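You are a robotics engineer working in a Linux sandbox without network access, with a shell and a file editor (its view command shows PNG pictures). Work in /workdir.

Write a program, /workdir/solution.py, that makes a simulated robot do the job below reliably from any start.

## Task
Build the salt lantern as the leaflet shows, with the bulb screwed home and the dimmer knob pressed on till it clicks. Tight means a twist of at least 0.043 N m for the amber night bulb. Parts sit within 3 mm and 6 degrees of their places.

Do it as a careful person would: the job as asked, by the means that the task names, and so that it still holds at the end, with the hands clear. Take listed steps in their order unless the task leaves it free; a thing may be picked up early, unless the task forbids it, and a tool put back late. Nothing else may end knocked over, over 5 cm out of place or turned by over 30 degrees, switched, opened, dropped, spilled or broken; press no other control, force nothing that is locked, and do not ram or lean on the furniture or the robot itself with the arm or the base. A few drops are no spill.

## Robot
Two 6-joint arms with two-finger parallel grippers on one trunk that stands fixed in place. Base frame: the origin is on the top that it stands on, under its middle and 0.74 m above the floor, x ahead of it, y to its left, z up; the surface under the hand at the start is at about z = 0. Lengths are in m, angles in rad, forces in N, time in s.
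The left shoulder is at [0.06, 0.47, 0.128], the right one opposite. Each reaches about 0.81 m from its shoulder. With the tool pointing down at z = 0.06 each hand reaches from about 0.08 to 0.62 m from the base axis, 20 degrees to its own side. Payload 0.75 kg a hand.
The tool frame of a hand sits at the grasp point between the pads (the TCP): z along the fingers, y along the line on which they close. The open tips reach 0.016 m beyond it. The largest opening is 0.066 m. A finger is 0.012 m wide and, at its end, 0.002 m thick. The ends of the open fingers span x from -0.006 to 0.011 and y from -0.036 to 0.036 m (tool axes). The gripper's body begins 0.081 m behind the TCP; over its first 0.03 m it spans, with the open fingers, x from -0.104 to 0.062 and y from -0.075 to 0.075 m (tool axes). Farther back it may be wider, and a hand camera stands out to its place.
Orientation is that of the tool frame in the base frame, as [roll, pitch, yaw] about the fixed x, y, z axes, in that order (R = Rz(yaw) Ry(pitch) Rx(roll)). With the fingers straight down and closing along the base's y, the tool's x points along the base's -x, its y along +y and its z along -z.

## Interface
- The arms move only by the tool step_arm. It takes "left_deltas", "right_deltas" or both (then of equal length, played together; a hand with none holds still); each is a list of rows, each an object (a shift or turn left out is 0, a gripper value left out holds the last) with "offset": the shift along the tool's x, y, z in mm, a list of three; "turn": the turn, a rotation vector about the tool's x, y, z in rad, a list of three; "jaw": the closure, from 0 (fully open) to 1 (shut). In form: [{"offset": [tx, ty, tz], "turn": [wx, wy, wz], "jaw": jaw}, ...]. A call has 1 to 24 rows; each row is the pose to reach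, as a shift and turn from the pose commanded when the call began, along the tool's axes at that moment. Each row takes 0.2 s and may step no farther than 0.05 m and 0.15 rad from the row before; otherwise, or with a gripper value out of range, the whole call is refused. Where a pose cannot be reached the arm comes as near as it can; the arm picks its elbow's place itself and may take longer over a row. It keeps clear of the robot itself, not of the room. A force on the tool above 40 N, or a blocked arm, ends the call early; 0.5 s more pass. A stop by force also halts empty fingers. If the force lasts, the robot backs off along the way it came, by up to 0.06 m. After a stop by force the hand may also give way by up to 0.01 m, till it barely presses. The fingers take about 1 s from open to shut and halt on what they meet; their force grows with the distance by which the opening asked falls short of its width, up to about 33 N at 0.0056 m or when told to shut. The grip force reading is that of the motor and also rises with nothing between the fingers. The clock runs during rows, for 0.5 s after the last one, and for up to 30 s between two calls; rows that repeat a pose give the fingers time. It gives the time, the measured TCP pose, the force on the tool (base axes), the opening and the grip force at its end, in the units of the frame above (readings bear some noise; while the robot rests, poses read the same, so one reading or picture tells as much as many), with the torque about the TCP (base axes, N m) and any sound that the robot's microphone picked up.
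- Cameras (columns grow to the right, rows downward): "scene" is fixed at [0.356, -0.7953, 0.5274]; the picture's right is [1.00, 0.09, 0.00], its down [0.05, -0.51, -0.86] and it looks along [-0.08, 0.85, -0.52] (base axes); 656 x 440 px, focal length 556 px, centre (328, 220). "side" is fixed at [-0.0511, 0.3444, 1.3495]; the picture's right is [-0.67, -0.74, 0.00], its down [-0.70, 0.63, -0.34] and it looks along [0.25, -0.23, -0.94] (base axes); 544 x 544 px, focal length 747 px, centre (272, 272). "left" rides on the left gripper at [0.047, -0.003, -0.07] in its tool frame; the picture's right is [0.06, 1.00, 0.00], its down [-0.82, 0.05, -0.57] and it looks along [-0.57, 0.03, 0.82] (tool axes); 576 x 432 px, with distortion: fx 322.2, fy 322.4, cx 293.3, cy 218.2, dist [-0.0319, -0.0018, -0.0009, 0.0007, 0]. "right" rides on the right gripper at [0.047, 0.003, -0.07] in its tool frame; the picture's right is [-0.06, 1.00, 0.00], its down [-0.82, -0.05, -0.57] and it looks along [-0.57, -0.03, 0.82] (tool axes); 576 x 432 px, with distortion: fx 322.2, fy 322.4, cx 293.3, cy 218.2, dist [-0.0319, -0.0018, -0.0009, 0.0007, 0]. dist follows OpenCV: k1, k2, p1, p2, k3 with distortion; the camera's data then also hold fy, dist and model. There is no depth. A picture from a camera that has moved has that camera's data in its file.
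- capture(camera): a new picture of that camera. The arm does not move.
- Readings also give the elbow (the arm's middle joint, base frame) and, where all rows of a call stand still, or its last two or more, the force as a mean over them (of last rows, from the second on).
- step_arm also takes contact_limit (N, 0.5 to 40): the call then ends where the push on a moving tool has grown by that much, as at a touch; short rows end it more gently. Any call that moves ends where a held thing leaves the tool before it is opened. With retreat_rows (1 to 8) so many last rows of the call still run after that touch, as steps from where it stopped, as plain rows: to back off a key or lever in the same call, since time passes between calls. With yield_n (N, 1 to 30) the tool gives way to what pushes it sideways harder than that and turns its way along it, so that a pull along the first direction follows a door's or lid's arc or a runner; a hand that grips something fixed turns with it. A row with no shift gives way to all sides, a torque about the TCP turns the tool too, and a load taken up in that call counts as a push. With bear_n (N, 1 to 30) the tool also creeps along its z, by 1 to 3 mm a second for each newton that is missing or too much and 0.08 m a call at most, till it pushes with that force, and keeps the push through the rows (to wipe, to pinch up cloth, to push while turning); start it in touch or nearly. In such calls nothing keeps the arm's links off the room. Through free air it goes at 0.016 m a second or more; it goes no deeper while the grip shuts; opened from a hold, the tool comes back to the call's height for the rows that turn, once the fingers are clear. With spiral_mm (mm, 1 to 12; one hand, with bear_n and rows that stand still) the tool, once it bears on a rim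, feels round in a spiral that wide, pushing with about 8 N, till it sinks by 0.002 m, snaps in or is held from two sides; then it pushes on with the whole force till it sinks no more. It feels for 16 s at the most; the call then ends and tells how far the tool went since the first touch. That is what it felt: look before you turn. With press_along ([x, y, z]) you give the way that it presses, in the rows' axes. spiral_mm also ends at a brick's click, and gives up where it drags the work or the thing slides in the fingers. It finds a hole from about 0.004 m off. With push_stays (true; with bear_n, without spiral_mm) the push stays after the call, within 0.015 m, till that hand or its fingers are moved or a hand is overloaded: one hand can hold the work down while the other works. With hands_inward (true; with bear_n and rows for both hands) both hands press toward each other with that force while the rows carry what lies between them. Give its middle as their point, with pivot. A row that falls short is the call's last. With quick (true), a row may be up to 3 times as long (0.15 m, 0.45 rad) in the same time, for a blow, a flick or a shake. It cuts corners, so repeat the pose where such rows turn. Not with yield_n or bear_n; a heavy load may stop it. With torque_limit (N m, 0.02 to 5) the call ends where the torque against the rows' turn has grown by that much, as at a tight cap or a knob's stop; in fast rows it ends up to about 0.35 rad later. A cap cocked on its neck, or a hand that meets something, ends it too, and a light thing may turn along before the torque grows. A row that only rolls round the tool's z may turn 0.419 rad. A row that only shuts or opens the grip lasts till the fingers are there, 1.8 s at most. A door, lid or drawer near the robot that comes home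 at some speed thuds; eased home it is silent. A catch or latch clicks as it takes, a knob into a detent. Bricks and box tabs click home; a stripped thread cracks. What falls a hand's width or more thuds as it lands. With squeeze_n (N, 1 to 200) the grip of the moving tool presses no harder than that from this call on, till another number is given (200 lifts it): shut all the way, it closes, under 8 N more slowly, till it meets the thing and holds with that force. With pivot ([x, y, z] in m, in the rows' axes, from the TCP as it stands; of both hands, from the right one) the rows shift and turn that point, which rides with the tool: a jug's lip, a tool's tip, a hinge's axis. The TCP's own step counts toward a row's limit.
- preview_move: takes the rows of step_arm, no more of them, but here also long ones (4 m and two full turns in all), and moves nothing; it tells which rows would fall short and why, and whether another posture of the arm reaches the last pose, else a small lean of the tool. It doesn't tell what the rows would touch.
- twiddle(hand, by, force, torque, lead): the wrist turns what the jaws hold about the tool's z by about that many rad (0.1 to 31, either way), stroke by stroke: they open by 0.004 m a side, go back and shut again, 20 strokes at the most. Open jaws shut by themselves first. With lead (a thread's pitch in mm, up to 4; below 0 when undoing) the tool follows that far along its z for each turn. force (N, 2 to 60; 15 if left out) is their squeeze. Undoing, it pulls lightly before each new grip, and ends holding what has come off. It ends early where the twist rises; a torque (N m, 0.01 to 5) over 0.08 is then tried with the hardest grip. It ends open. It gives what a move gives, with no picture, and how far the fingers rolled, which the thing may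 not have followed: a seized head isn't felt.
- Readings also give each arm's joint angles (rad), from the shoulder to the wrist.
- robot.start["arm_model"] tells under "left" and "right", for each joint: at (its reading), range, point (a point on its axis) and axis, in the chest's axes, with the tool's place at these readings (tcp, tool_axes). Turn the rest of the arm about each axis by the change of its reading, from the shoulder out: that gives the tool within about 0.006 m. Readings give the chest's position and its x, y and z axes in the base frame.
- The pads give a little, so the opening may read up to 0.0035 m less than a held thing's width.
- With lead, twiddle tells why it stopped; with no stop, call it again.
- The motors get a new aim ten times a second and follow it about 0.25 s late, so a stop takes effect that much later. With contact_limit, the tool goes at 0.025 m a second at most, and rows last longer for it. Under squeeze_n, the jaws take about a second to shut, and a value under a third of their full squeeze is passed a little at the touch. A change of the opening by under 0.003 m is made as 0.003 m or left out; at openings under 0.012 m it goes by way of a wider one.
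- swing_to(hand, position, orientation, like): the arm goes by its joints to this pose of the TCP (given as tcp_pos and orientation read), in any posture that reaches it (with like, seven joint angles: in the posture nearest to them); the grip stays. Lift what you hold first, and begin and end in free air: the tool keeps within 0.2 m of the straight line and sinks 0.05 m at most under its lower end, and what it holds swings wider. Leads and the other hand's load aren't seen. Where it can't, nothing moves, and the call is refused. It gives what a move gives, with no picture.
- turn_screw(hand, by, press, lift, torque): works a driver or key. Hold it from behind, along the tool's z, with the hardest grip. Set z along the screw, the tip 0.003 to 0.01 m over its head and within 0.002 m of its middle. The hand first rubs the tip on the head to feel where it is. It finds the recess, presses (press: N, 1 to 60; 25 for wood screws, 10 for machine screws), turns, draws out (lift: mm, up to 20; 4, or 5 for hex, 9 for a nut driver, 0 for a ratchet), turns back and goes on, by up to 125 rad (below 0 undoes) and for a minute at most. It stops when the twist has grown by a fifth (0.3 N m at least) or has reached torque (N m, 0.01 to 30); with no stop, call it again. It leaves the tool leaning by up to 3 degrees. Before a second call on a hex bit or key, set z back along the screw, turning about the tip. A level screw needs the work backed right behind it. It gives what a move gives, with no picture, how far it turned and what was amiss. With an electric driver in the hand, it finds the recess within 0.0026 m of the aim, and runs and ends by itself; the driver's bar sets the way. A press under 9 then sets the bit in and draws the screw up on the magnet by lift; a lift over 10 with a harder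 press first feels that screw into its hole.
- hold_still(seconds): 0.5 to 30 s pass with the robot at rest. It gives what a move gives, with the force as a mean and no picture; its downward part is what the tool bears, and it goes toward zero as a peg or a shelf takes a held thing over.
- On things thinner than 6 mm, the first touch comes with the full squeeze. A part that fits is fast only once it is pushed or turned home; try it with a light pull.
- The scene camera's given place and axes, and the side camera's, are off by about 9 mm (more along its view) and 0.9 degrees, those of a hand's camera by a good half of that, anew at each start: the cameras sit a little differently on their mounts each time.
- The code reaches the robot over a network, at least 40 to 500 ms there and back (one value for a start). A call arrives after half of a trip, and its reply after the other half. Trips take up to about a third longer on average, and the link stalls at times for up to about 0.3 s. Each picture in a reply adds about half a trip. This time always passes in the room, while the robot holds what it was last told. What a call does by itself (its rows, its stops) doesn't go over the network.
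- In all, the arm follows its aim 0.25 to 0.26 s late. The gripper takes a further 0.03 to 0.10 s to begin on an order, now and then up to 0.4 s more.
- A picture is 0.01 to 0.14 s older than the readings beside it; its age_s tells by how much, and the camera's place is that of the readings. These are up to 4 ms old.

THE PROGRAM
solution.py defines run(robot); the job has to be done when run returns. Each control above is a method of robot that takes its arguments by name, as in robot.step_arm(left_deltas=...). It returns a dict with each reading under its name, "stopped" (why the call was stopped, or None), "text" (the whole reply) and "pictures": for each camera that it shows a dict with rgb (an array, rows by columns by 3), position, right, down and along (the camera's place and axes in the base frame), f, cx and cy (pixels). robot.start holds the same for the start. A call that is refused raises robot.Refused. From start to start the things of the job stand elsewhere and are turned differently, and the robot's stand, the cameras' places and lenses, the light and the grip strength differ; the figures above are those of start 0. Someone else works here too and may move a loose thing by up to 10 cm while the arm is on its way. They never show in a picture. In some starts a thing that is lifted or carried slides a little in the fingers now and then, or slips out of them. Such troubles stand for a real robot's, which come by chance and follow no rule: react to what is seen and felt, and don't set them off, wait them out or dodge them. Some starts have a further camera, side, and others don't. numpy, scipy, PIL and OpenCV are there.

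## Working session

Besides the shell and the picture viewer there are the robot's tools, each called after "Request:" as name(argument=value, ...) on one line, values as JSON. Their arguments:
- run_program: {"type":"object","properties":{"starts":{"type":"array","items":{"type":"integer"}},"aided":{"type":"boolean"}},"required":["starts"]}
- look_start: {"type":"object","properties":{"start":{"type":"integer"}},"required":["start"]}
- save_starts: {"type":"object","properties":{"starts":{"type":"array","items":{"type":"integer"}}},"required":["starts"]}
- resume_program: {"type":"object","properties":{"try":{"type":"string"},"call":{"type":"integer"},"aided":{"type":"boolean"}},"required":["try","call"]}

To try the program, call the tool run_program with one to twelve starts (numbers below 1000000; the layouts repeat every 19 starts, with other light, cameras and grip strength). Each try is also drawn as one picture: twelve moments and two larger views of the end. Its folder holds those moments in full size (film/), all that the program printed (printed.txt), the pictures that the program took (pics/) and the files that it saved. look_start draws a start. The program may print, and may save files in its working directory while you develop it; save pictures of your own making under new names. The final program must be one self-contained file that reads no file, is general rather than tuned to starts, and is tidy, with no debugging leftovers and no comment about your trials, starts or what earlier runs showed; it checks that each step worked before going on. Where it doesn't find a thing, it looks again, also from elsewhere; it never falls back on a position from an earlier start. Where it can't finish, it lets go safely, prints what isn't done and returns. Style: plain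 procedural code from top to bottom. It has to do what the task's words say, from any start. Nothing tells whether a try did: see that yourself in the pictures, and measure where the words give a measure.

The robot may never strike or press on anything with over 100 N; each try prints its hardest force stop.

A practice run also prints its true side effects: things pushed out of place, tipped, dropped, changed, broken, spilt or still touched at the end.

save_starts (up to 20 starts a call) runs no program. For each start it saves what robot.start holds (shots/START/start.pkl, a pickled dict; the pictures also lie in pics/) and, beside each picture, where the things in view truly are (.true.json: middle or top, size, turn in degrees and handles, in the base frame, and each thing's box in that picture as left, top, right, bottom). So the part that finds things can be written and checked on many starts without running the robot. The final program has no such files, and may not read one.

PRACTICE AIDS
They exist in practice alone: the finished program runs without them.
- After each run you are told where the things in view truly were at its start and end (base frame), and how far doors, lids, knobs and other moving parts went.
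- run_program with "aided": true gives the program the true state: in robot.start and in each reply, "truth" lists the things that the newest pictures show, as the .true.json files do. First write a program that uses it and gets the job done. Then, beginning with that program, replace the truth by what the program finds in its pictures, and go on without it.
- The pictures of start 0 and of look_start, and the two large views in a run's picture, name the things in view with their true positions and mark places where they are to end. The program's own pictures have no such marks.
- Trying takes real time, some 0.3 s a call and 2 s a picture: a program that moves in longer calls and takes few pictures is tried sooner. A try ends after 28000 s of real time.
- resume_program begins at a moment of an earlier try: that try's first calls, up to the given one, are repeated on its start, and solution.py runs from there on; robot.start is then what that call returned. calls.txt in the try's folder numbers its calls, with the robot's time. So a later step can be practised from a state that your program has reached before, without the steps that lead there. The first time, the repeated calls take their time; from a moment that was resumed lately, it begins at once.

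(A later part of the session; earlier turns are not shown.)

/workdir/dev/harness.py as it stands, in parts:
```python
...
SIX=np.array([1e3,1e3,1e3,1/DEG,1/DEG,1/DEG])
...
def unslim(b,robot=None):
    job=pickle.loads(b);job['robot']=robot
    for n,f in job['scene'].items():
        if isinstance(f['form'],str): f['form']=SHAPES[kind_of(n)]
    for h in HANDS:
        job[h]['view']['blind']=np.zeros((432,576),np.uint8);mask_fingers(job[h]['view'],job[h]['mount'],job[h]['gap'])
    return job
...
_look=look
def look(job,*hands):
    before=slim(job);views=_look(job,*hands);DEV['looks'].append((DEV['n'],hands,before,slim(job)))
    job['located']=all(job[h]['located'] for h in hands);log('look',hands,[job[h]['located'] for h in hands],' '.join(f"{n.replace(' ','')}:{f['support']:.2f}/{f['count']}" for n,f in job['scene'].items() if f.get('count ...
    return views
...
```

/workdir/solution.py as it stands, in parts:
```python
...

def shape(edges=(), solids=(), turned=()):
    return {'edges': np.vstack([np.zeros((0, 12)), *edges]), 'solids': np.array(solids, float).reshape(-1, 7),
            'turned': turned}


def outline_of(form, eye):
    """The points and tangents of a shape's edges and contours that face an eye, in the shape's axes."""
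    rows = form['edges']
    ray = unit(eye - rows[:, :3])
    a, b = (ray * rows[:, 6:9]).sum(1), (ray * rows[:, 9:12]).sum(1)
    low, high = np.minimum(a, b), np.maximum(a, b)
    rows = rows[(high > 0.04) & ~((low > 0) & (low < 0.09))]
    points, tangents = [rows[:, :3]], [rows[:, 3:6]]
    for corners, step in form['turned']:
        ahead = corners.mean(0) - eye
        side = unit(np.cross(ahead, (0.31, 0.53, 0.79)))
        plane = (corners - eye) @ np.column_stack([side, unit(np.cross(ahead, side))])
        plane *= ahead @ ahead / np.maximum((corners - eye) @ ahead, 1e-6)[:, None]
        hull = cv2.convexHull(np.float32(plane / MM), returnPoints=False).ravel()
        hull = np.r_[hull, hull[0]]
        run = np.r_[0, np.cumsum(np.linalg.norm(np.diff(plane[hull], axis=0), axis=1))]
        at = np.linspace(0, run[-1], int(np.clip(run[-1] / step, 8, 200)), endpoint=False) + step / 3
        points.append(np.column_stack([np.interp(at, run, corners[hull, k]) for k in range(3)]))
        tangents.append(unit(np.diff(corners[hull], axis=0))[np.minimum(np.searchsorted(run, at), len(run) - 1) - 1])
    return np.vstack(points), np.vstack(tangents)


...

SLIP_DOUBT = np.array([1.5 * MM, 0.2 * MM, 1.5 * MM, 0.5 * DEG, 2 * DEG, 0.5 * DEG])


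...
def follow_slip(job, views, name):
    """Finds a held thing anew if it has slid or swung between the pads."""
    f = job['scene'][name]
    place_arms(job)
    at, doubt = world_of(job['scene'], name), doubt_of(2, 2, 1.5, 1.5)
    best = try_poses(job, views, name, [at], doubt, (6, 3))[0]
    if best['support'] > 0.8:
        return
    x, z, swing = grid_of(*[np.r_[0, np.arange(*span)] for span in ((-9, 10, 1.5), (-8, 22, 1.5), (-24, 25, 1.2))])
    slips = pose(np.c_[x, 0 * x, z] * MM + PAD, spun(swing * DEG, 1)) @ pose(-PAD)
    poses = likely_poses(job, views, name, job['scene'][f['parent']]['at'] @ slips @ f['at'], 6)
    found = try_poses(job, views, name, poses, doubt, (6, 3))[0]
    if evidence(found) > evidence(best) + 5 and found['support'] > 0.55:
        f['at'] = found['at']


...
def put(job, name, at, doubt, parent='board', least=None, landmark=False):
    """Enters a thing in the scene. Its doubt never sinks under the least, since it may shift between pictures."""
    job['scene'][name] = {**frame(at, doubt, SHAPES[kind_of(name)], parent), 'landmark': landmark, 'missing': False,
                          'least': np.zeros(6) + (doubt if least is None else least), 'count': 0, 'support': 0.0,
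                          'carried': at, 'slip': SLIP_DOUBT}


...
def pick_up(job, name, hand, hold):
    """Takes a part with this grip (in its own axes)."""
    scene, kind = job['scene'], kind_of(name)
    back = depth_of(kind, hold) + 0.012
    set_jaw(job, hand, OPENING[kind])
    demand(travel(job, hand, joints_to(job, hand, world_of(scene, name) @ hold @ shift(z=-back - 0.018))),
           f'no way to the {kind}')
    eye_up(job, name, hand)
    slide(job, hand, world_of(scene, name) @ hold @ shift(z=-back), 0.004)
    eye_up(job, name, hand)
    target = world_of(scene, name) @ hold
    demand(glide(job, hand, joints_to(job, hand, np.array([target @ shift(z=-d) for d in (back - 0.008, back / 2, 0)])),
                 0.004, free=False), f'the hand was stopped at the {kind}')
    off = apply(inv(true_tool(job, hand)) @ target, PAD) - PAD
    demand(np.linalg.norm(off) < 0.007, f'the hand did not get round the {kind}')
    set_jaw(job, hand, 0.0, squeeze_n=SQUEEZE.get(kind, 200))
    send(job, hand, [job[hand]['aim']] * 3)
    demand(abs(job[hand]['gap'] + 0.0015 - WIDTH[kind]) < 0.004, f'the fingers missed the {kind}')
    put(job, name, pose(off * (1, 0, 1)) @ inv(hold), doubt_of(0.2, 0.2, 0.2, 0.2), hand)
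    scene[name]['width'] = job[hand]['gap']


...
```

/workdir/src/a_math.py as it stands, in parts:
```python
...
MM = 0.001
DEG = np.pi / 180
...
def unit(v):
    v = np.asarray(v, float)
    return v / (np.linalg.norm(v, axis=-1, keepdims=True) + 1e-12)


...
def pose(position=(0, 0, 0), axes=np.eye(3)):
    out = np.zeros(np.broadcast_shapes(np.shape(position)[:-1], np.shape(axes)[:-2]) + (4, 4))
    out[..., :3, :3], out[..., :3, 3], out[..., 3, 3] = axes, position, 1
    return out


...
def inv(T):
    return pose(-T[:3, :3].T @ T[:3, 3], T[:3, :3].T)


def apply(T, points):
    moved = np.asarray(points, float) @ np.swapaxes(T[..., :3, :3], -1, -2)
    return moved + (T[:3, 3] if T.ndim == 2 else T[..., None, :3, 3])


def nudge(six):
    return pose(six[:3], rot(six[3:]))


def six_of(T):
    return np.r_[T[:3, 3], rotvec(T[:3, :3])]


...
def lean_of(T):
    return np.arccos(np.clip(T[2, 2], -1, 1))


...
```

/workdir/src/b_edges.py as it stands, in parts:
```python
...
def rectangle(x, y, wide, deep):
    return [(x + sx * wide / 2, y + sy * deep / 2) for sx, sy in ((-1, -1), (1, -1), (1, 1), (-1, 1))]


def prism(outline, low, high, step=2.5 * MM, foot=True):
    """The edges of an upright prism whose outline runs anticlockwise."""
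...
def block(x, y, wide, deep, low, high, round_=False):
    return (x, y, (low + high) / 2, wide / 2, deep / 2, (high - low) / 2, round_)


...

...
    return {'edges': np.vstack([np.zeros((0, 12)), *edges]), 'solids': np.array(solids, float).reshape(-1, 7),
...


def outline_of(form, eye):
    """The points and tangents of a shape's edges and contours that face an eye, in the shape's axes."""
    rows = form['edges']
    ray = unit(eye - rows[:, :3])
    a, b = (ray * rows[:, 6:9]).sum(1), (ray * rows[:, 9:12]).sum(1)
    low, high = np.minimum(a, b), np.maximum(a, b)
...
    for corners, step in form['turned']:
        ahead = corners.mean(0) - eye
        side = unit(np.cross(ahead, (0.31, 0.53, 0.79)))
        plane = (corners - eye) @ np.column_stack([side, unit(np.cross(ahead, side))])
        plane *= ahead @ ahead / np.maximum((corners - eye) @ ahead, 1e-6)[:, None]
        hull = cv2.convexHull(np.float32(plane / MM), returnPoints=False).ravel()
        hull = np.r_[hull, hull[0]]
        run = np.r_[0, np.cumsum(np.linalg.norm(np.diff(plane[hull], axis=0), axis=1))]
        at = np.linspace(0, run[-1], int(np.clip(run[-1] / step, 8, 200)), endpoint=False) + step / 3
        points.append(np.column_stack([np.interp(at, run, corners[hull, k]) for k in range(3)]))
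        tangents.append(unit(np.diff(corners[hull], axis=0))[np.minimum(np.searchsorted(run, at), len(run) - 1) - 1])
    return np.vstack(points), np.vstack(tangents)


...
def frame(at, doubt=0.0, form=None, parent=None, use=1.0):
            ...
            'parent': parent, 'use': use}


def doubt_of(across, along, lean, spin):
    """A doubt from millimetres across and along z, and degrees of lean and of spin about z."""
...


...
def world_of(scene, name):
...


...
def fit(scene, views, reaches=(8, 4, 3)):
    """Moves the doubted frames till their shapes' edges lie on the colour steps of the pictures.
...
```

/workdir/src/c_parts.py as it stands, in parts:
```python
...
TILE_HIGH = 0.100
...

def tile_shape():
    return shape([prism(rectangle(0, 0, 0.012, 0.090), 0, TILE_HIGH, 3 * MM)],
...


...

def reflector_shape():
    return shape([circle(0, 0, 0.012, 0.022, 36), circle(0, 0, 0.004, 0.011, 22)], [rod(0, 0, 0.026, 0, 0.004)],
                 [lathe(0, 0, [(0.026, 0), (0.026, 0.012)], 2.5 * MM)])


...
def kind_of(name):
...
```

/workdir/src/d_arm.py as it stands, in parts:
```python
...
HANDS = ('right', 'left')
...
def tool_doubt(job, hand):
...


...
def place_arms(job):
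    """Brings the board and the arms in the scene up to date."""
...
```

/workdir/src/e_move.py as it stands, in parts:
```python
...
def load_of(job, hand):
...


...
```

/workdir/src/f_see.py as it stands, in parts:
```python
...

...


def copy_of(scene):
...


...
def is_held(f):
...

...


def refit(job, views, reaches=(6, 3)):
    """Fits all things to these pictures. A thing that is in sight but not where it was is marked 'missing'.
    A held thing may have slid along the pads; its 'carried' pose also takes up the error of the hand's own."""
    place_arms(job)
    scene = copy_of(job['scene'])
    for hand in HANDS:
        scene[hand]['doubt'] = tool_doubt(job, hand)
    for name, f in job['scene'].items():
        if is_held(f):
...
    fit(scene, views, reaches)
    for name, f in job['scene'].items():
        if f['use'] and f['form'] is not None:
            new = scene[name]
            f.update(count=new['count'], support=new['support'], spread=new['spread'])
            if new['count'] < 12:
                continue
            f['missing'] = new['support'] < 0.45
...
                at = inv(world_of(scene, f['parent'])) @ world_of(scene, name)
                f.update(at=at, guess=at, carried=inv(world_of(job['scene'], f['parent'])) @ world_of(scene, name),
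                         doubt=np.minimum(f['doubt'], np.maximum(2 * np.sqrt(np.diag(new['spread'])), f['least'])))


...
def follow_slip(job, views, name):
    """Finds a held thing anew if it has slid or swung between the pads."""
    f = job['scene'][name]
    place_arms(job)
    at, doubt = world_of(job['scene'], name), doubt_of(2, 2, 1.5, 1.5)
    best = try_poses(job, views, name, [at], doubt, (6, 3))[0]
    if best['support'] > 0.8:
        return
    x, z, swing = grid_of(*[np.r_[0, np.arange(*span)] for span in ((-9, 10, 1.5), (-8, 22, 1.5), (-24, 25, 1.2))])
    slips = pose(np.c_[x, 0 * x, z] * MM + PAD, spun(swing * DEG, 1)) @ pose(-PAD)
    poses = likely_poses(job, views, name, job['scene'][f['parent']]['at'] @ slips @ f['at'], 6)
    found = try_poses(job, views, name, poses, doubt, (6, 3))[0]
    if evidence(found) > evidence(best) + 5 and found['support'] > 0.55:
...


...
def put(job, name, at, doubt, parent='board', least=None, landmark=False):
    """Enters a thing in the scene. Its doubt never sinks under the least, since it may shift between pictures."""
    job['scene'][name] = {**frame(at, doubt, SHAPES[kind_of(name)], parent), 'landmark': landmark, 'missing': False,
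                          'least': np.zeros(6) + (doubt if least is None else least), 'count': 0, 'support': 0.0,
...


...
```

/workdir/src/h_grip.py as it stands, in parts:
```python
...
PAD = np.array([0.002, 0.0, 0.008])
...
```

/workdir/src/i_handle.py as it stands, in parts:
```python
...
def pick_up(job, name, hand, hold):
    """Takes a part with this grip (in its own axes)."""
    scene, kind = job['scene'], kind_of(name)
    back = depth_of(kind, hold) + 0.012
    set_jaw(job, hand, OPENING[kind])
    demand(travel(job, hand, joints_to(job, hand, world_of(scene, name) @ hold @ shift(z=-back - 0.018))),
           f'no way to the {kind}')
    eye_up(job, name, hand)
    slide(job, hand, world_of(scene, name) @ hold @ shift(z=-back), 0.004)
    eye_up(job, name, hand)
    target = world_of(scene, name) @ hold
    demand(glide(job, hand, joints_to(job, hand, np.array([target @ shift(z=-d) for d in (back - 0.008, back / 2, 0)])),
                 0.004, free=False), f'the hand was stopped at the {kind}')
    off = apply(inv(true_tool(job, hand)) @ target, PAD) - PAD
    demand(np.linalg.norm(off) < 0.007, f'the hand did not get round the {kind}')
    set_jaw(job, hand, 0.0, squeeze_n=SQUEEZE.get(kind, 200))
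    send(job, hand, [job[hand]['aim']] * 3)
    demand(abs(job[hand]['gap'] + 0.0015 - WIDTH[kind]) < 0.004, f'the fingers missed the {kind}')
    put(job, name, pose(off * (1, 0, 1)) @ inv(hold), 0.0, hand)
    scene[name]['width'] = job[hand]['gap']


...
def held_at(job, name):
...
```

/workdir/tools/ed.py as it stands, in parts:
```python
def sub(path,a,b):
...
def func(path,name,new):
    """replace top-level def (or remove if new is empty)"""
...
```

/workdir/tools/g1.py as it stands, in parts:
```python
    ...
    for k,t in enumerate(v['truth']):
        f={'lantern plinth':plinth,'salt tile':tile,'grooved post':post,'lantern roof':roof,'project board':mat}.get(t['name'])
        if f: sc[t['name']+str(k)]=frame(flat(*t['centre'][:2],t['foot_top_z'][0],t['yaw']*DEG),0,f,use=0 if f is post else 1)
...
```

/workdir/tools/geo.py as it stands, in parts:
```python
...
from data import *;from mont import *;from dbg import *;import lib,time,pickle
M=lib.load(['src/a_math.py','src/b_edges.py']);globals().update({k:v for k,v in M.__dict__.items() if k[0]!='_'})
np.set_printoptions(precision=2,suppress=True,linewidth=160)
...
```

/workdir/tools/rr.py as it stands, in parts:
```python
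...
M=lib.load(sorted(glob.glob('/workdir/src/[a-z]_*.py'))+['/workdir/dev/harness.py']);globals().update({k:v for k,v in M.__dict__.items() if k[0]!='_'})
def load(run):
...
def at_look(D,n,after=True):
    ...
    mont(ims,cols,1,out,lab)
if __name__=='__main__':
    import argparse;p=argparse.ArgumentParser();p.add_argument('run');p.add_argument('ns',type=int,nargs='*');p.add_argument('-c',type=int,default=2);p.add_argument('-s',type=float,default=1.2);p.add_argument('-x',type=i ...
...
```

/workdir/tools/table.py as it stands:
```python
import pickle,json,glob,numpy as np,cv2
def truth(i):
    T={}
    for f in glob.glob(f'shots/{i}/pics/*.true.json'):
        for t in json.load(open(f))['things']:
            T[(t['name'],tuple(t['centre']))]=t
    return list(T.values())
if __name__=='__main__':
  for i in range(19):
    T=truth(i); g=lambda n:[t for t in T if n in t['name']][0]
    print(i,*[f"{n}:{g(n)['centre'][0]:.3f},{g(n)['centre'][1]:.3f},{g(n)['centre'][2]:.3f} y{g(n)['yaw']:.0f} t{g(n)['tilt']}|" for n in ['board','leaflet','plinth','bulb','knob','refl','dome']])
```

```bash
cd /workdir; cat tools/ed.py; python3 - <<'E'
import sys;sys.path.insert(0,'tools')
from ed import *
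sub('src/b_edges.py','''def shape(edges=(), solids=(), turned=()):
    return {'edges': np.vstack([np.zeros((0, 12)), *edges]), 'solids': np.array(solids, float).reshape(-1, 7),
            'turned': turned}''','''def shape(edges=(), solids=(), turned=(), rounding=0.0):
    return {'edges': np.vstack([np.zeros((0, 12)), *edges]), 'solids': np.array(solids, float).reshape(-1, 7),
            'turned': turned, 'rounding': rounding}''')
sub('src/b_edges.py','''    rows = rows[(high > 0.04) & ~((low > 0) & (low < 0.09))]
    points, tangents = [rows[:, :3]], [rows[:, 3:6]]
''','''    out, grazed = rows[:, 6:9] + rows[:, 9:12], unit(np.cross(rows[:, 3:6], ray))
    bulge = np.where(low[:, None] > 0, unit(out), grazed * np.sign((grazed * out).sum(1))[:, None])
    keep = (high > 0.04) & ~((low > 0) & (low < 0.09))
    points, tangents = [(rows[:, :3] + form['rounding'] * (bulge - out))[keep]], [rows[keep, 3:6]]
''')
func('src/c_parts.py','tile_shape','''def tile_shape():
    return shape([prism(rectangle(0, 0, 0.012, 0.090), 0, TILE_HIGH, 3 * MM)],
                 [block(0, 0, 0.011, 0.089, 0.0005, TILE_HIGH - 0.0005)], rounding=0.0015)
''')
sub('src/f_see.py','''SLIP_DOUBT = np.array([1.5 * MM, 0.2 * MM, 1.5 * MM, 0.5 * DEG, 2 * DEG, 0.5 * DEG])
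''','''ALONG_PADS = np.array([1, 0, 1, 0, 1, 0])
SLIP_DOUBT = np.array([1.5 * MM, 0.4 * MM, 1.5 * MM, 0.8 * DEG, 2 * DEG, 0.8 * DEG])
''')
func('src/f_see.py','refit','''def slid(f, at):
    """The nearest to this pose in the hand that a held thing can reach by sliding and swinging along the pads."""
    return pose(PAD) @ nudge(ALONG_PADS * six_of(pose(-PAD) @ at @ inv(f['gripped']) @ pose(PAD))) @ pose(-PAD) @ f['gripped']


def refit(job, views, reaches=(6, 3)):
    """Fits all things to these pictures. A thing that is in sight but not where it was is marked 'missing'.
    A held thing may have slid along the pads; its 'carried' pose also takes up the error of the hand's own."""
    place_arms(job)
    scene = copy_of(job['scene'])
    for hand in HANDS:
        scene[hand]['doubt'] = tool_doubt(job, hand)
    for name, f in job['scene'].items():
        if is_held(f):
            pads, on_pads = f['parent'] + ' pads', pose(-PAD) @ f['gripped']
            doubt = SLIP_DOUBT * np.where(ALONG_PADS, 1, 0.25 if kind_of(name) == 'tile' else 1)
            scene[pads] = {**frame(slid(f, f['at']) @ inv(on_pads), doubt, parent=f['parent']), 'at': f['at'] @ inv(on_pads)}
            scene[name].update(parent=pads, at=on_pads, doubt=np.zeros(6))
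    fit(scene, views, reaches)
    for name, f in job['scene'].items():
        if f['use'] and f['form'] is not None:
            new = scene[name]
            f.update(count=new['count'], support=new['support'], spread=new['spread'])
            if new['count'] < 12:
                continue
            f['missing'] = new['support'] < 0.45
            if (f['doubt'].any() or is_held(f)) and not f['missing']:
                at = inv(world_of(scene, f['parent'])) @ world_of(scene, name)
                f.update(at=at, guess=at, carried=inv(world_of(job['scene'], f['parent'])) @ world_of(scene, name),
                         doubt=np.minimum(f['doubt'], np.maximum(2 * np.sqrt(np.diag(new['spread'])), f['least'])))
''')
sub('src/f_see.py',"        f['at'] = found['at']\n","        f['at'] = slid(f, found['at'])\n")
sub('src/f_see.py',"'carried': at, 'slip': SLIP_DOUBT}","'carried': at, 'gripped': at}")
sub('src/i_handle.py',"inv(hold), doubt_of(0.2, 0.2, 0.2, 0.2), hand)","inv(hold), 0.0, hand)")
E
cat > tools/t_held.py <<'E'
"""replays the looks at held parts of one kind with the present code, against the truth"""
from rr import *
import sys
TN={'tile':'salt tile','post':'grooved post','roof':'lantern roof','dome':'salt dome','bulb':'amber night bulb','knob':'brass dimmer knob','reflector':'brass reflector'}
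def patch(job):
    for n,f in job['scene'].items():
        if f['form'] is not None: f['form'].setdefault('rounding',0.0)
def replay(run,kind,verbose=True):
    D=load(run);last={};out=[]
    for n,hands,a,b in D['looks']:
        job=unslim(a);name=load_of(job,hands[0])
        if not name or kind_of(name)!=kind: continue
        job,views=at_look(D,n,False);old=unslim(b);patch(job);f=job['scene'][name]
        f.setdefault('gripped',inv(job['G']));f['at']=f['carried']=last.get(name,f['gripped']);f['doubt']=np.zeros(6)
        M.take_view=lambda job,hand:views[hand+' eye']
        M._look(job,*hands);last[name]=f['at']
        tr=[c for c in D['calls'] if c[0]==n][0][3].get('truth') or []
        row=[]
        for j in(old,job):
            T=held_at(j,name);c=apply(T,(0,0,{'tile':.05,'post':.063,'roof':.006}[kind]));P=world_of(j['scene'],'plinth')
            tp=[t for t in tr if t['name']=='lantern plinth'];tt=[t for t in tr if t['name']==TN[kind]]
            if not tp or not tt: break
            d=np.array(tp[0]['centre'])-apply(P,(0,-.018,-.002));t=min(tt,key=lambda t:np.linalg.norm(np.array(t['centre'])-c))
            row.append(np.r_[T[:3,:3].T@(c+d-np.array(t['centre']))*1e3,lean_of(T)/DEG-t['tilt']])
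        if len(row)==2 and len(hands)>1:
            out.append(row)
            if verbose: print(n,name,row[0],row[1],'slip',six_of(pose(-PAD)@f['at']@job['G']@pose(PAD))*SIX,f"{f['support']:.2f}/{f['count']}")
    return np.array(out)
if __name__=='__main__':
    for run in sys.argv[2:]:
        o=replay(run,sys.argv[1],len(sys.argv)<5);print(run,'rms old',np.sqrt((o[:,0]**2).mean(0)),'new',np.sqrt((o[:,1]**2).mean(0)))
E
python3 tools/t_held.py tile 018_start0 018_start2
```

```text
def sub(path,a,b):
    s=open(path).read();assert s.count(a)==1,(path,a[:60],s.count(a));open(path,'w').write(s.replace(a,b))
def func(path,name,new):
    """replace top-level def (or remove if new is empty)"""
    import re
    s=open(path).read();m=re.search(r'^def '+name+r'\(.*?(?=^\S|\Z)',s,re.S|re.M) if False else None
    lines=s.split('\n');i=[k for k,l in enumerate(lines) if l.startswith(f'def {name}(')];assert len(i)==1,(path,name,i);i=i[0];j=i+1
    while j<len(lines) and(lines[j]=='' or lines[j][0]==' '): j+=1
    out=lines[:i]+(new.strip('\n').split('\n')+['',''] if new.strip() else [])+lines[j:]
    open(path,'w').write('\n'.join(out).rstrip('\n')+'\n')
212 tile 0 [-0.8 -0.2  1.9  1.3] [-0.  -0.5  1.5 -0.2] slip [-2.  -0.  -0.9 -0.1  0.   0.2] 0.91/96
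216 tile 0 [-0.  -0.3  1.6 -1.3] [ 0.  -0.6  1.6  0.1] slip [-2.  -0.  -0.8 -0.1  0.2  0.2] 0.90/97
219 tile 0 [ 0.4  0.6  1.4 -0.5] [0.2 0.4 1.5 0.5] slip [-1.8 -0.1 -1.  -0.2  0.3  0.1] 0.97/92
224 tile 0 [-0.2 -1.2  1.4 -0.6] [-0.3 -0.3  1.   0.8] slip [-1.3 -0.  -1.1 -0.3  0.   0.3] 0.87/62
246 tile 1 [ 1.   0.9 -0.1  3. ] [-0.3  0.2  0.6  1.1] slip [ 0.  -0.  -0.6 -0.1 -0.2  0.3] 0.88/118
250 tile 1 [ 0.3  1.4  1.5 -0.4] [-0.4  0.8  1.7 -0.7] slip [ 0.2 -0.1 -0.8 -0.1 -0.1  0.2] 0.87/133
253 tile 1 [-0.   0.8  0.9 -1.3] [-0.4  0.3  0.9 -0.5] slip [ 0.1 -0.1 -0.7  0.  -0.   0.2] 0.88/123
258 tile 1 [ 0.8  0.8  0.7 -0.6] [0.8 0.  0.5 0.1] slip [ 0.2 -0.  -0.2 -0.   0.3 -0. ] 0.95/58
283 tile 2 [ 1.3 -0.8  1.7  0.3] [ 0.6 -0.9  1.2  0.1] slip [-0.2 -0.1 -1.8 -0.2 -0.2 -0.2] 0.93/72
286 tile 2 [ 1.4 -0.3  0.6 -0.8] [ 0.4 -0.4  0.1 -0.7] slip [-0.3 -0.2 -2.2 -0.2  0.   0.1] 0.87/70
291 tile 2 [ 1.9 -0.3  1.1  0.4] [ 1.  -0.7  0.5  0.3] slip [-0.1 -0.1 -1.9 -0.  -0.4  0.1] 0.80/25
313 tile 3 [-1.4 -0.7  0.2  0.5] [-0.8  0.   0.2  0. ] slip [ 0.7 -0.1  0.1 -0.1 -0.4 -0. ] 0.85/119
316 tile 3 [-1.4 -1.1  0.4 -0.8] [-0.3 -0.4  0.6 -0.4] slip [ 0.7 -0.1  0.1 -0.1 -0.4 -0. ] 0.86/110
321 tile 3 [-1.8 -1.3 -0.2 -0.6] [-0.7 -0.6  0.2 -0.4] slip [ 0.6 -0.1 -0.1 -0.1 -0.5 -0. ] 0.98/46
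018_start0 rms old [1.1 0.9 1.1 1.1] new [0.5 0.5 1.  0.5]
212 tile 0 [ 1.5  0.4 -0.   0. ] [-0.   0.2  1.1  0.4] slip [ 2.4 -0.  -3.6 -0.1  0.3 -0.1] 0.87/78
216 tile 0 [ 1.6  0.4  0.1 -2.1] [-0.1  0.2  0.8 -0.2] slip [ 2.7  0.  -2.8  0.4 -0.  -0.1] 0.88/80
219 tile 0 [ 2.   0.5 -0.9 -2.4] [0.  0.1 0.6 0.1] slip [ 2.6  0.  -2.8  0.4 -0.2 -0.1] 0.90/81
224 tile 0 [ 1.7  0.6 -1.  -1.7] [-0.2  0.4  0.1  0.3] slip [ 2.5  0.  -2.5  0.3 -0.  -0. ] 0.96/81
227 tile 0 [ 2.  -0.2 -1.1 -2.5] [-0.2 -0.5  0.5  0.2] slip [ 2.5  0.  -2.7  0.3 -0.1 -0.1] 0.91/82
232 tile 0 [ 2.7 -0.1 -0.3 -2.7] [ 0.6 -0.5  0.8 -0.5] slip [ 2.7  0.  -2.5  0.3 -0.2 -0. ] 0.93/84
235 tile 0 [ 2.1  0.6 -1.1 -3.4] [-0.2  0.2  0.4 -0.5] slip [ 2.6 -0.  -2.6  0.2 -0.1 -0.1] 0.90/82
240 tile 0 [ 1.9  0.1 -0.4 -2.7] [-0.3 -0.3  0.8 -0.5] slip [ 2.7 -0.  -2.6  0.2 -0.2 -0.1] 0.94/83
243 tile 0 [ 2.3  0.5 -0.8 -2.6] [0.  0.1 0.8 0.3] slip [ 2.6 -0.  -2.6  0.3 -0.1 -0.1] 0.96/83
248 tile 0 [ 2.5 -0.1 -0.3 -3. ] [ 0.2 -0.5  1.  -0.4] slip [ 2.8 -0.  -2.7  0.2 -0.1 -0.1] 0.94/82
251 tile 0 [ 1.9  0.4 -0.9 -3.4] [-0.5 -0.1  0.7 -0.4] slip [ 2.7 -0.  -2.6  0.2 -0.2 -0.1] 0.89/84
256 tile 0 [ 2.4  0.2 -1.  -2.6] [ 0.2 -0.2  0.3 -0.2] slip [ 2.8 -0.  -2.6  0.2 -0.2 -0.1] 0.94/84
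259 tile 0 [ 1.6  0.3 -0.6 -3.5] [-0.6 -0.1  0.8 -0.6] slip [ 2.7 -0.  -2.7  0.2 -0.2 -0.2] 0.93/83
264 tile 0 [ 1.9 -0.3 -0.9 -2.8] [-0.3 -0.6  0.3 -0.4] slip [ 2.9 -0.1 -2.7  0.2 -0.3 -0.1] 0.92/83
267 tile 0 [ 2.   0.1 -0.8 -3.6] [-0.4 -0.3  0.7 -0.6] slip [ 2.6 -0.  -2.6  0.2 -0.2 -0.1] 0.90/83
018_start2 rms old [2.  0.4 0.8 2.7] new [0.3 0.3 0.7 0.4]
```

```bash
cd /workdir; python3 tools/t_held.py post 018_start0 018_start1 018_start2; python3 tools/t_held.py roof 018_start0; python3 tools/t_held.py tile 018_start1 | head -3
```

```text
018_start0 rms old [0.8 0.5 0.4 0.4] new [0.8 0.6 0.4 0.4]
018_start1 rms old [0.6 0.5 0.6 0.3] new [0.7 0.5 0.6 0.3]
018_start2 rms old [0.4 0.4 0.5 0.3] new [0.4 0.4 0.5 0.3]
342 roof [ 0.2  0.2  0.3 -0.2] [ 0.3  0.7  0.3 -0.2] slip [ 0.4 -0.3 -0.3 -0.1 -0.1 -0.1] 0.89/285
345 roof [-0.4  0.3  0.5  0.3] [-0.4  0.3  0.5  0.3] slip [ 0.4 -0.3 -0.3 -0.1 -0.1 -0.1] 0.85/299
348 roof [0.5 0.2 0.6 0.2] [0.4 0.2 0.6 0.2] slip [ 0.4 -0.3 -0.3 -0.1 -0.1 -0.1] 0.88/297
018_start0 rms old [0.4 0.2 0.5 0.3] new [0.4 0.5 0.5 0.3]
222 tile 0 [ 1.3  1.9 -0.6  0.8] [0.3 0.2 0.3 0.6] slip [-0.3  0.1 -1.9  0.4 -0.5  0. ] 0.88/129
225 tile 0 [ 2.2  3.4 -1.1 -0.1] [ 1.   1.6  0.4 -0. ] slip [ 0.6  0.2 -1.7  0.1 -0.4 -0. ] 0.87/112
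230 tile 0 [  1.2   0.1 -14.1  -2.6] [  1.   -0.2 -12.4  -1.4] slip [ -3.4   0.   -0.8  -0.  -24.4   0.2] 0.61/57
```

```bash
cd /workdir; cat src/g_find.py; sed -n 1,200p src/d_arm.py | grep -n "^def \|^[A-Z_]* = " ; sed -n '/^def do_knob/,/^def exp/p' dev/e4.py
```

```text
# ---------------------------------------------------------------- finding the loose parts

LOOSE = ('dome', 'reflector', 'bulb', 'knob')
LYING = shift(-0.030, 0, 0.013) @ turn(y=np.pi / 2)
TABLE = (-0.02, 0.66, -0.58, 0.45)


def loose_marks(name):
    """The outline of a part from above, over the place where it rests."""
    if name == 'bulb':
        side = [(z - 0.030, r) for r, z in BULB_GLASS]
        return pit(side + [(x, -y) for x, y in reversed(side)], 0.013, 3 * MM)
    rings = {'dome': [(0.018, 0.027, 40)], 'knob': [(0.016, 0.0125, 24)],
             'reflector': [(0.012, 0.026, 40), (0.012, 0.022, 20), (0.004, 0.011, 20)]}[name]
    return np.vstack([circle(0, 0, *ring) for ring in rings])


def hue_share(view, camera, name, at):
    """The share of a part's patch in the picture that has its colour: salmon for the dome, else yellow."""
    pixels = project(view, apply(inv(camera) @ at, SHAPES[name]['turned'][0][0]))
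    patch = np.zeros_like(view['blind'])
    cv2.fillConvexPoly(patch, cv2.convexHull(np.int32(np.rint(np.clip(pixels, -999, 999)))), 1)
    red, green, blue = np.log(view['image'][(cv2.erode(patch, None) > 0) & (view['blind'] == 0)] + 6).T
    if not len(red):
        return 0.0
    salmon = (red - green > 0.28) & (green - blue < 1.6 * (red - green))
    return np.mean(salmon if name == 'dome' else (green - blue > 0.42) & ~salmon)


def resting(job, name, at):
    """A pose found for a part, set down on what lies under it, and the doubt about that."""
    scene = job['scene']
    middle = apply(at, (0, 0, 0.030 if name == 'bulb' else 0))
    x, y, _ = apply(inv(scene['board']['at']), middle)
    inside = min(0.140 - abs(x), 0.420 - abs(y))
    level = MAT_TOP if inside > 0 else 0.0
    if 'plinth' in scene:
        x, y, _ = apply(inv(world_of(scene, 'plinth')), middle)
        if abs(x) < 0.082 and abs(y + 0.018) < 0.1:
            level, inside = MAT_TOP + PLINTH_HIGH, 1.0
    astride = -0.030 < inside < 0.008
    if name == 'bulb':
        return (flat(*middle[:2], level, np.arctan2(at[1, 2], at[0, 2])) @ LYING,
                np.array([(3 if astride else 0.7) * MM, 5 * MM, 5 * MM, 15 * DEG, (8 if astride else 2) * DEG, 0]))
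    if astride:
        return shift(*middle[:2], 0.004), doubt_of(5, 2, 7, 0)
    return shift(*middle[:2], level), doubt_of(5, 0.5, 1, 0)


def is_taken(job, name, point):
    """Whether another known thing fills this place."""
    scene = job['scene']
    solids = obstacles(job, None, [n for n in scene if n in (name, 'room', 'leaflet') or scene[n].get('missing')])
    return depth_to(solids, point[None])[0] < 0.003


def spot_part(job, hand, view, name, area=TABLE):
    """Looks for a loose part in a picture; gives its fitted frame or None."""
    eye = hand + ' eye'
    camera, board = world_of(job['scene'], eye), job['scene']['board']['at']
    yaws = np.arange(0, 360, 7.5) * DEG if name == 'bulb' else [0.0]
    found = []
    for place in search(view, camera, loose_marks(name), 0.004, yaws, area, 10, cell=1.5 * MM):
        at, doubt = resting(job, name, place @ LYING if name == 'bulb' else place)
        middle = apply(at, (0, 0, 0.036 if name == 'bulb' else 0.009))
        if hue_share(view, camera, name, at) > 0.3 and not is_taken(job, name, middle):
            f = try_poses(job, {eye: view}, name, [at], doubt, (6, 4, 3))[0]
            f['hue'] = hue_share(view, camera, name, board @ f['at'])
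            if f['support'] > 0.68 and f['hue'] > 0.55 and f['count'] > {'knob': 30}.get(name, 45):
                found.append(f)
    return max(found, key=lambda f: f['support'] + 0.5 * f['hue'], default=None)


def note_part(job, name, f):
    put(job, name, f['at'], f['doubt'], least=np.minimum(f['doubt'], doubt_of(2, 1, 3, 0)))


def find_leaflet(job, hand, view):
    """The leaflet leans beyond the mat. Its lower edge and the feet of its sides tell where."""
    board = job['scene']['board']['at']
    poses = board @ flat(*grid_of(np.arange(0.145, 0.2, 0.004), np.arange(-0.15, 0.15, 0.004), [0.0], np.arange(-4, 5, 1) * DEG))
    rows = SHAPES['leaflet']['edges'][::2]
    seen = inv(world_of(job['scene'], hand + ' eye')) @ poses
    pixels = project(view, apply(seen, rows[:, :3]))
    way = project(view, apply(seen, rows[:, :3] + MM * rows[:, 3:6])) - pixels
    scores = edge_score(view, pixels, way[..., ::-1] * (1, -1), 5)
    picks = best_few(scores, poses[:, :3, 3], 0.02, 4)
    best = try_poses(job, {hand + ' eye': view}, 'leaflet', poses[picks], doubt_of(5, 0, 0, 1.5))[0]
    return best if best['support'] > 0.5 and best['count'] > 40 else None


def patch(x0, x1, y0, y1, z=0.01):
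    return np.column_stack(grid_of(np.linspace(x0, x1, 4), np.linspace(y0, y1, 4), [z]))


def is_known(job, name):
    return name in job['scene'] and not job['scene'][name]['missing']


def look_over(job, hand, spots, names, avoid):
    """Looks down on the spots from a new place and enters those of the named things that it finds."""
    if not go_to_look(job, hand, spots, (0.36, 0.31, 0.41), np.array([78, 66, 55]) * DEG, avoid=avoid):
        return
    view = look(job, hand)[hand + ' eye']
    avoid.append(world_of(job['scene'], hand + ' eye')[:3, 3])
    for name in names:
        if name == 'plinth' and not is_known(job, name):
            find_plinth(job, hand, view)
        elif not is_known(job, name):
            found = spot_part(job, hand, view, name)
            if found:
                note_part(job, name, found)


def find_things(job, names, first=None):
    """Searches the table, beginning round the point first, till the named things are known."""
    board = job['scene']['board']['at']
    patches = [patch(-0.14, 0.12, -0.12, 0.12), patch(-0.24, 0.06, -0.43, -0.17), patch(-0.04, 0.24, -0.45, -0.2),
               patch(-0.29, -0.1, -0.2, 0.1), patch(0.05, 0.22, -0.28, -0.05), patch(-0.29, -0.08, 0.0, 0.3),
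               patch(-0.1, 0.2, 0.05, 0.4)]
    patches = [apply(board, p) for p in patches]
    if first is not None:
        patches = [patch(-0.11, 0.11, -0.11, 0.11) + first * (1, 1, 0)] * 2 + patches
    avoid = []
    for spots in patches * 2:
        if all(is_known(job, name) for name in names):
            break
        hand = 'right' if spots[:, 1].mean() < 0.13 else 'left'
        park(job, OTHER[hand])
        look_over(job, hand, spots, names, avoid)
    return all(is_known(job, name) for name in names)


def learn_arm(job, hand):
    """Looks at the plinth from several sides, first from afar, so as to learn how the arm's readings are off."""
    spots = apply(world_of(job['scene'], 'plinth'), patch(-0.08, 0.08, -0.1, 0.08, 0.0))
    toward = np.arctan2(*(spots.mean(0) - SHOULDER[hand])[1::-1])
    found = 0
    for distances, heights, bearings in (((0.36, 0.32), (70, 60, 50), (0, -20, 20)), ((0.30, 0.34), (50, 60), (40, 20, 60)),
                                         ((0.28, 0.32), (45, 55), (-40, -20, -60)), ((0.26, 0.3), (80, 70, 60), (0, 180, 90, -90)),
                                         ((0.38, 0.34), (55, 45), (20, -20, 0))):
        if found < 3 and go_to_look(job, hand, spots, distances, np.array(heights) * DEG, toward + np.array(bearings) * DEG):
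            look(job, hand)
            found += job[hand]['located']
    return found >= 2


def survey(job):
    """Calibrates the cameras and finds the board, the leaflet, the plinth and the loose parts."""
    scene = job['scene']
    for hand in HANDS:
        renew_aim(job, hand)
        if not calibrate_camera(job, hand):
            park(job, hand)
            calibrate_camera(job, hand)
    park(job, 'left')
    avoid = []
    for y in (-0.1, -0.05, -0.18, 0.0, -0.1):
        if find_board(job, 'right', job['right']['view']):
            break
        go_to_look(job, 'right', patch(0.22, 0.44, y - 0.1, y + 0.1), (0.38, 0.34), np.array([80, 70]) * DEG, avoid=avoid)
        take_view(job, 'right')
        place_arms(job)
        avoid.append(world_of(scene, 'right eye')[:3, 3])
    else:
        return False
    put(job, 'leaflet', shift(0.160), 0.0)
    scene['leaflet'].update(use=0, margin=0.005, form=leaflet_shape(0.33))
    avoid = []
    for _ in range(2):
        go_to_look(job, 'right', on_board(job, *patch(-0.05, 0.24, -0.26, 0.05, 0.03)), (0.38, 0.34), np.array([70, 60]) * DEG,
                   np.arange(-1, 4) * 20 * DEG, avoid)
        view = look(job, 'right')['right eye']
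        avoid.append(world_of(scene, 'right eye')[:3, 3])
        found = find_leaflet(job, 'right', view)
        if found:
            scene['leaflet'].update(at=found['at'], form=SHAPES['leaflet'])
            break
    if not find_things(job, ('plinth',) + LOOSE):
        return False
    park(job, 'right')
    return learn_arm(job, 'left') and park(job, 'left') and learn_arm(job, 'right')
3:HANDS = ('right', 'left')
4:OTHER = {'right': 'left', 'left': 'right'}
5:SHOULDER = {'right': np.array([0.06, -0.47, 0.128]), 'left': np.array([0.06, 0.47, 0.128])}
6:UPPER_ARM = np.array([0.05955, 0.0, 0.3])
7:FOREARM = 0.3
8:WRIST_TO_TCP = 0.1998
9:WIDEST = 0.066
10:LOWEST = np.array([-2.4, -1.1, 0.42, -2.4, 0.2, -2.95])
11:HIGHEST = np.array([2.4, 1.17, 2.7, 2.4, 2.12, 2.95])
14:def links_of(hand, q):
24:def joints_of(hand, tool):
37:def strain_of(q):
49:FIX_OF = {'right': slice(0, 24), 'left': slice(24, 48)}
50:LOCAL_DOUBT = doubt_of(0.4, 0.4, 0.12, 0.12)
51:ARM_DOUBT = np.r_[0.02, 0.02, 0.04, 0.05, 0.04, 0.05, doubt_of(4, 3, 0.6, 0.3), doubt_of(1.5, 2, 0.4, 0.4), LOCAL_DOUBT]
54:def fix_parts(fix, hand):
59:def true_links(fix, hand, q):
65:def true_tool(job, hand, q=None):
69:def joints_to(job, hand, target):
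75:def over_board(fix, hand, q):
79:def fix_slopes(fix, hand, q):
87:def age_fix(job, hand):
99:def tool_doubt(job, hand):
104:def correct_fix(job, hand, seen, spread):
122:FINGER_BALLS = MM * np.array([(-1, 2, 14, 2.5), (6, 2, 14, 2.5), (-3, 5, 2, 5), (7, 5, 2, 5), (-7, 9, -12, 7.5),
125:BODY_BALLS = MM * np.array([(x, y, -97, 18) for x in (-28, 0, 28) for y in (-58, -29, 0, 29, 58)]
130:def hand_balls(gap):
136:def hand_shape(gap):
144:def limb(start, end, radius):
151:def place_arms(job):
def do_knob(job):
    seat,entry,hand=fetch(job,'knob','knob');trial(job,'knob',seat,entry)
    lower(job,'knob',seat,-.002);log('low',off_seat(job,'knob',seat)*SIX,state(job,hand))
    let_go(job,'knob',seat);set_jaw(job,hand,0.0,squeeze_n=200);look(job,hand,OTHER[hand]);say_truth('knob')
    tip=np.array([.0025,0,.016]);T=true_tool(job,hand);top=apply(world_of(job['scene'],'knob'),(0,0,.016));log('knob',six_of(job['scene']['knob']['at'])*SIX)
    tgt=pose(top-apply(T,tip))@T
    slide(job,hand,shift(z=.004)@tgt,.004);steer(job,hand,tgt,tip);slide(job,hand,shift(z=-.002)@tgt,.0015,free=False)
    for k in range(5):
        bear_down(job,hand,6,tip);log('press',(apply(true_tool(job,hand),tip)-top)*1e3,state(job,hand))
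        if 'snap' in job['reply']['text'] or job['reply']['right_force' if hand=='right' else 'left_force'][2]>30: break
    lift(job,hand,.03);look(job,hand,OTHER[hand]);say_truth('knob');log('knob',six_of(job['scene']['knob']['at'])*SIX)
def do_simple(job,name,kind,k=0,word=None):
    r=fetch(job,name,kind,k)
    if not r: return False
    seat,entry,hand=r;mark(job,name+' near')
    for a in range(5):
        if trial(job,name,seat,entry): break
        lift(job,hand,.012)
    for z in list(np.arange(entry-.015,0.004,-.02))+[-.003]:
        lower(job,name,seat,z,.003);log('low',z*1e3,off_seat(job,name,seat)*SIX,state(job,hand))
    look(job,hand,OTHER[hand]);log('seen',off_seat(job,name,seat)*SIX)
    let_go(job,name,seat);look(job,hand,OTHER[hand]);log('placed',six_of(inv(seat)@job['scene'][name]['at'])*SIX,job['scene'][name]['support'])
    if word: say_truth(word)
    return True
def experiment(robot):
```

```bash
cd /workdir; sed -n '/^def strain_of/,/^def true_links/p;/^def hand_balls/,/^def place_arms/p' src/d_arm.py; grep -n "BODY_BALLS = " -A8 src/d_arm.py; cat tools/t_plan.py | head -40
```

```text
def strain_of(q):
    """A cost for joint angles near their limits, infinite beyond them."""
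    room = np.minimum(q - LOWEST, HIGHEST - q)
    cost = (np.maximum(0, 1 - room / (0.3, 0.1, 0.4, 0.8, 0.25, 0.15)) ** 2).sum(-1)
    return np.where(room.min(-1) > 0, cost, np.inf)


# ---------------------------------------------------------------- where the hands truly are
# The motors' readings are off by some degrees. job['fix'] holds, for each arm, the offsets of its joints, of its
# base, of its tool and a rest that holds only near the last posture seen; then the board's x, y and yaw.
# Every picture in which a hand's camera finds known things corrects it (a Kalman filter).

FIX_OF = {'right': slice(0, 24), 'left': slice(24, 48)}
LOCAL_DOUBT = doubt_of(0.4, 0.4, 0.12, 0.12)
ARM_DOUBT = np.r_[0.02, 0.02, 0.04, 0.05, 0.04, 0.05, doubt_of(4, 3, 0.6, 0.3), doubt_of(1.5, 2, 0.4, 0.4), LOCAL_DOUBT]


def fix_parts(fix, hand):
    joints, base, tool, local = fix[FIX_OF[hand]].reshape(4, 6)
    return joints, pose(SHOULDER[hand]) @ nudge(base) @ pose(-SHOULDER[hand]), nudge(tool + local)


def true_links(fix, hand, q):
def hand_balls(gap):
    """Balls (x, y, z, radius in the tool's axes) that fill the fingers and the gripper's body."""
    finger = FINGER_BALLS + (0, gap / 2, 0, 0)
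    return np.vstack([finger, finger * (1, -1, 1, 1), BODY_BALLS])


def hand_shape(gap):
    steps = MM * np.array([(2, 3, 15, 7, 2, 16), (0, 7, 28, 14, -14, 2), (-2, 13, 40, 22, -38, -14),
                           (-5, 23, 62, 38, -81, -38)])
    fingers = [block(x, side * (gap / 2 + y), *rest) for x, y, *rest in steps for side in (-1, 1)]
    return shape(solids=fingers + [block(0, 0, 0.090, 0.150, -0.115, -0.081), block(0.050, 0, 0.036, 0.056, -0.100, -0.064),
                                   block(-0.075, 0, 0.076, 0.050, -0.138, -0.086), rod(0, 0, 0.045, -0.240, -0.115)])


def limb(start, end, radius):
    along = unit(end - start)
    across = unit(np.cross(along, (0.1, 0.9, 0.3)))
    return frame(pose(start, np.column_stack([across, np.cross(along, across), along])), use=0,
                 form=shape(solids=[rod(0, 0, radius, -radius, np.linalg.norm(end - start) + radius)]))


def place_arms(job):
125:BODY_BALLS = MM * np.array([(x, y, -97, 18) for x in (-28, 0, 28) for y in (-58, -29, 0, 29, 58)]
126-                           + [(50, -12, -82, 18), (50, 12, -82, 18), (-88, 0, -110, 29), (-58, 0, -115, 26),
127-                              (0, 0, -135, 45), (0, 0, -170, 42), (0, 0, -200, 42)])
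128-
129-
130-def hand_balls(gap):
131-    """Balls (x, y, z, radius in the tool's axes) that fill the fingers and the gripper's body."""
132-    finger = FINGER_BALLS + (0, gap / 2, 0, 0)
133-    return np.vstack([finger, finger * (1, -1, 1, 1), BODY_BALLS])
import sys;sys.path.insert(0,'tools')
from rr import *
import types
from table import truth
def true_job(i):
    s=pickle.load(open(f'shots/{i}/start.pkl','rb'));job=new_job(types.SimpleNamespace(start=s));del job['scene']['unknown']
    T={t['name'].split()[-1]:t for t in truth(i)};b=T['board'];B=flat(*b['centre'][:2],0,b['yaw']*DEG+np.pi/2);stock_board(job,B)
    t=T['plinth'];put(job,'plinth',inv(B)@flat(*t['centre'][:2],.036,t['yaw']*DEG)@shift(0,.018,0),0)
    t=T['leaflet'];put(job,'leaflet',inv(B)@flat(*t['centre'][:2],0,t['yaw']*DEG+np.pi/2)@shift(-.0965),0);job['scene']['leaflet']['margin']=.005
    for n in LOOSE:
        t=T[n];put(job,n,inv(B)@(flat(*t['centre'][:2],t['foot_top_z'][0],t['yaw']*DEG+np.pi*(i%2))@LYING if n=='bulb' else shift(*t['centre'][:2],max(0,t['foot_top_z'][0])+.004*(t['tilt']>0))),0)
    place_arms(job);return job
def tilt(G): return np.degrees(np.arctan2(G[2,0],-G[2,2]))
if __name__=='__main__':
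  for i in range(19):
    job=true_job(i);sc=job['scene'];P=world_of(sc,'plinth');out=f'{i:2d}';t=time.time()
    for kind in('knob','reflector','bulb','post','tile','roof','dome'):
        todo=list(range(4)) if kind in('post','tile') else [0]
        while todo:
            names=[n for n in sc if kind_of(n)==kind and sc[n]['parent']=='board']
            opts=[min([plan_grip(job,n,P@seats_of(kind,k)[0],seats_of(kind,k)[1]+.012)+(n,k) for n in names],key=lambda o:o[0]) for k in todo]
            c,h,G,n,k=max(opts,key=lambda o:o[0]);todo.remove(k)
            out+=f" {kind[:3]}:{c:.1f}{h[0] if h else '-'}{tilt(G) if h else 0:.0f}";put(job,n,seats_of(kind,k)[0][0],0,'plinth')
    print(out,f'{time.time()-t:.1f}s',flush=True)
```

```bash
cd /workdir; sed -n '/^def true_links/,/^def over_board/p' src/d_arm.py; sed -n '/^def joints_of/,/^def strain/p' src/d_arm.py; sed -n '/^def place_arms/,$p' src/d_arm.py;  grep -h "heard" runs/01[4-7]*/log.txt | cut -c1-200 | sort | uniq | head -5; python3 - <<'E'
import sys;sys.path.insert(0,'tools')
from table import truth
for t in truth(0):
    if any(w in t['name'] for w in('dome','bulb','roof','plinth')): print({k:v for k,v in t.items() if k!='box'})
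E
```

```text
def true_links(fix, hand, q):
    joints, base, tool = fix_parts(fix, hand)
    elbow, wrist, read = links_of(hand, q + joints)
    return apply(base, elbow), apply(base, wrist), base @ read @ tool


def true_tool(job, hand, q=None):
    return true_links(job['fix'], hand, job[hand]['q'] if q is None else q)[2]


def joints_to(job, hand, target):
    """The readings at which the tool truly has this pose."""
    joints, base, tool = fix_parts(job['fix'], hand)
    return joints_of(hand, inv(base) @ target @ inv(tool)) - joints


def over_board(fix, hand, q):
def joints_of(hand, tool):
    """The joint angles of a tool pose, elbow up and wrist bent forward; out of reach, the arm is straight."""
    wrist = tool[..., :3, 3] - WRIST_TO_TCP * tool[..., :3, 2] - SHOULDER[hand]
    upper, kink = np.linalg.norm(UPPER_ARM), np.arctan2(UPPER_ARM[0], UPPER_ARM[2])
    bend = np.arccos(np.clip(((wrist ** 2).sum(-1) - upper ** 2 - FOREARM ** 2) / (2 * upper * FOREARM), -1, 1))
    waist = np.arctan2(wrist[..., 1], wrist[..., 0])
    lift = (np.arctan2(np.hypot(wrist[..., 0], wrist[..., 1]), wrist[..., 2]) - kink
            - np.arctan2(FOREARM * np.sin(bend), upper + FOREARM * np.cos(bend)))
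    rest = np.swapaxes(spun(waist, 2) @ spun(lift + bend + kink, 1), -1, -2) @ tool[..., :3, :3]
    return np.stack([waist, lift, bend + kink, np.arctan2(rest[..., 1, 2], rest[..., 0, 2]),
                     np.arccos(np.clip(rest[..., 2, 2], -1, 1)), np.arctan2(rest[..., 2, 1], -rest[..., 2, 0])], -1)


def strain_of(q):
def place_arms(job):
    """Brings the board and the arms in the scene up to date."""
    scene = job['scene']
    if 'board' in scene:
        scene['board']['at'] = flat(job['fix'][48], job['fix'][49], 0.0, job['fix'][50])
    for hand in HANDS:
        elbow, wrist, tool = true_links(job['fix'], hand, job[hand]['q'])
        scene[hand] = frame(tool, form=hand_shape(job[hand]['gap']), use=0)
        scene[hand + ' eye'] = frame(job[hand]['mount'], parent=hand)
        scene[hand + ' forearm'] = limb(elbow, wrist, 0.04)
        scene[hand + ' upper arm'] = limb(SHOULDER[hand], elbow, 0.05)
{'name': 'lantern plinth', 'centre': [0.332, 0.027, 0.034], 'size': [0.164, 0.2, 0.056], 'yaw': -90.0, 'tilt': 0, 'foot_top_z': [0.006, 0.062]}
{'name': 'lantern roof', 'centre': [0.332, 0.362, 0.026], 'size': [0.146, 0.146, 0.012], 'yaw': -90.0, 'tilt': 0, 'foot_top_z': [0.02, 0.032]}
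{'name': 'salt dome', 'centre': [0.24, -0.346, 0.027], 'size': [0.054, 0.054, 0.042], 'yaw': 77.0, 'tilt': 0, 'foot_top_z': [0.006, 0.049]}
{'name': 'amber night bulb', 'centre': [0.383, -0.273, 0.019], 'size': [0.026, 0.026, 0.06], 'yaw': 68.0, 'tilt': 90, 'foot_top_z': [0.006, 0.032]}
```

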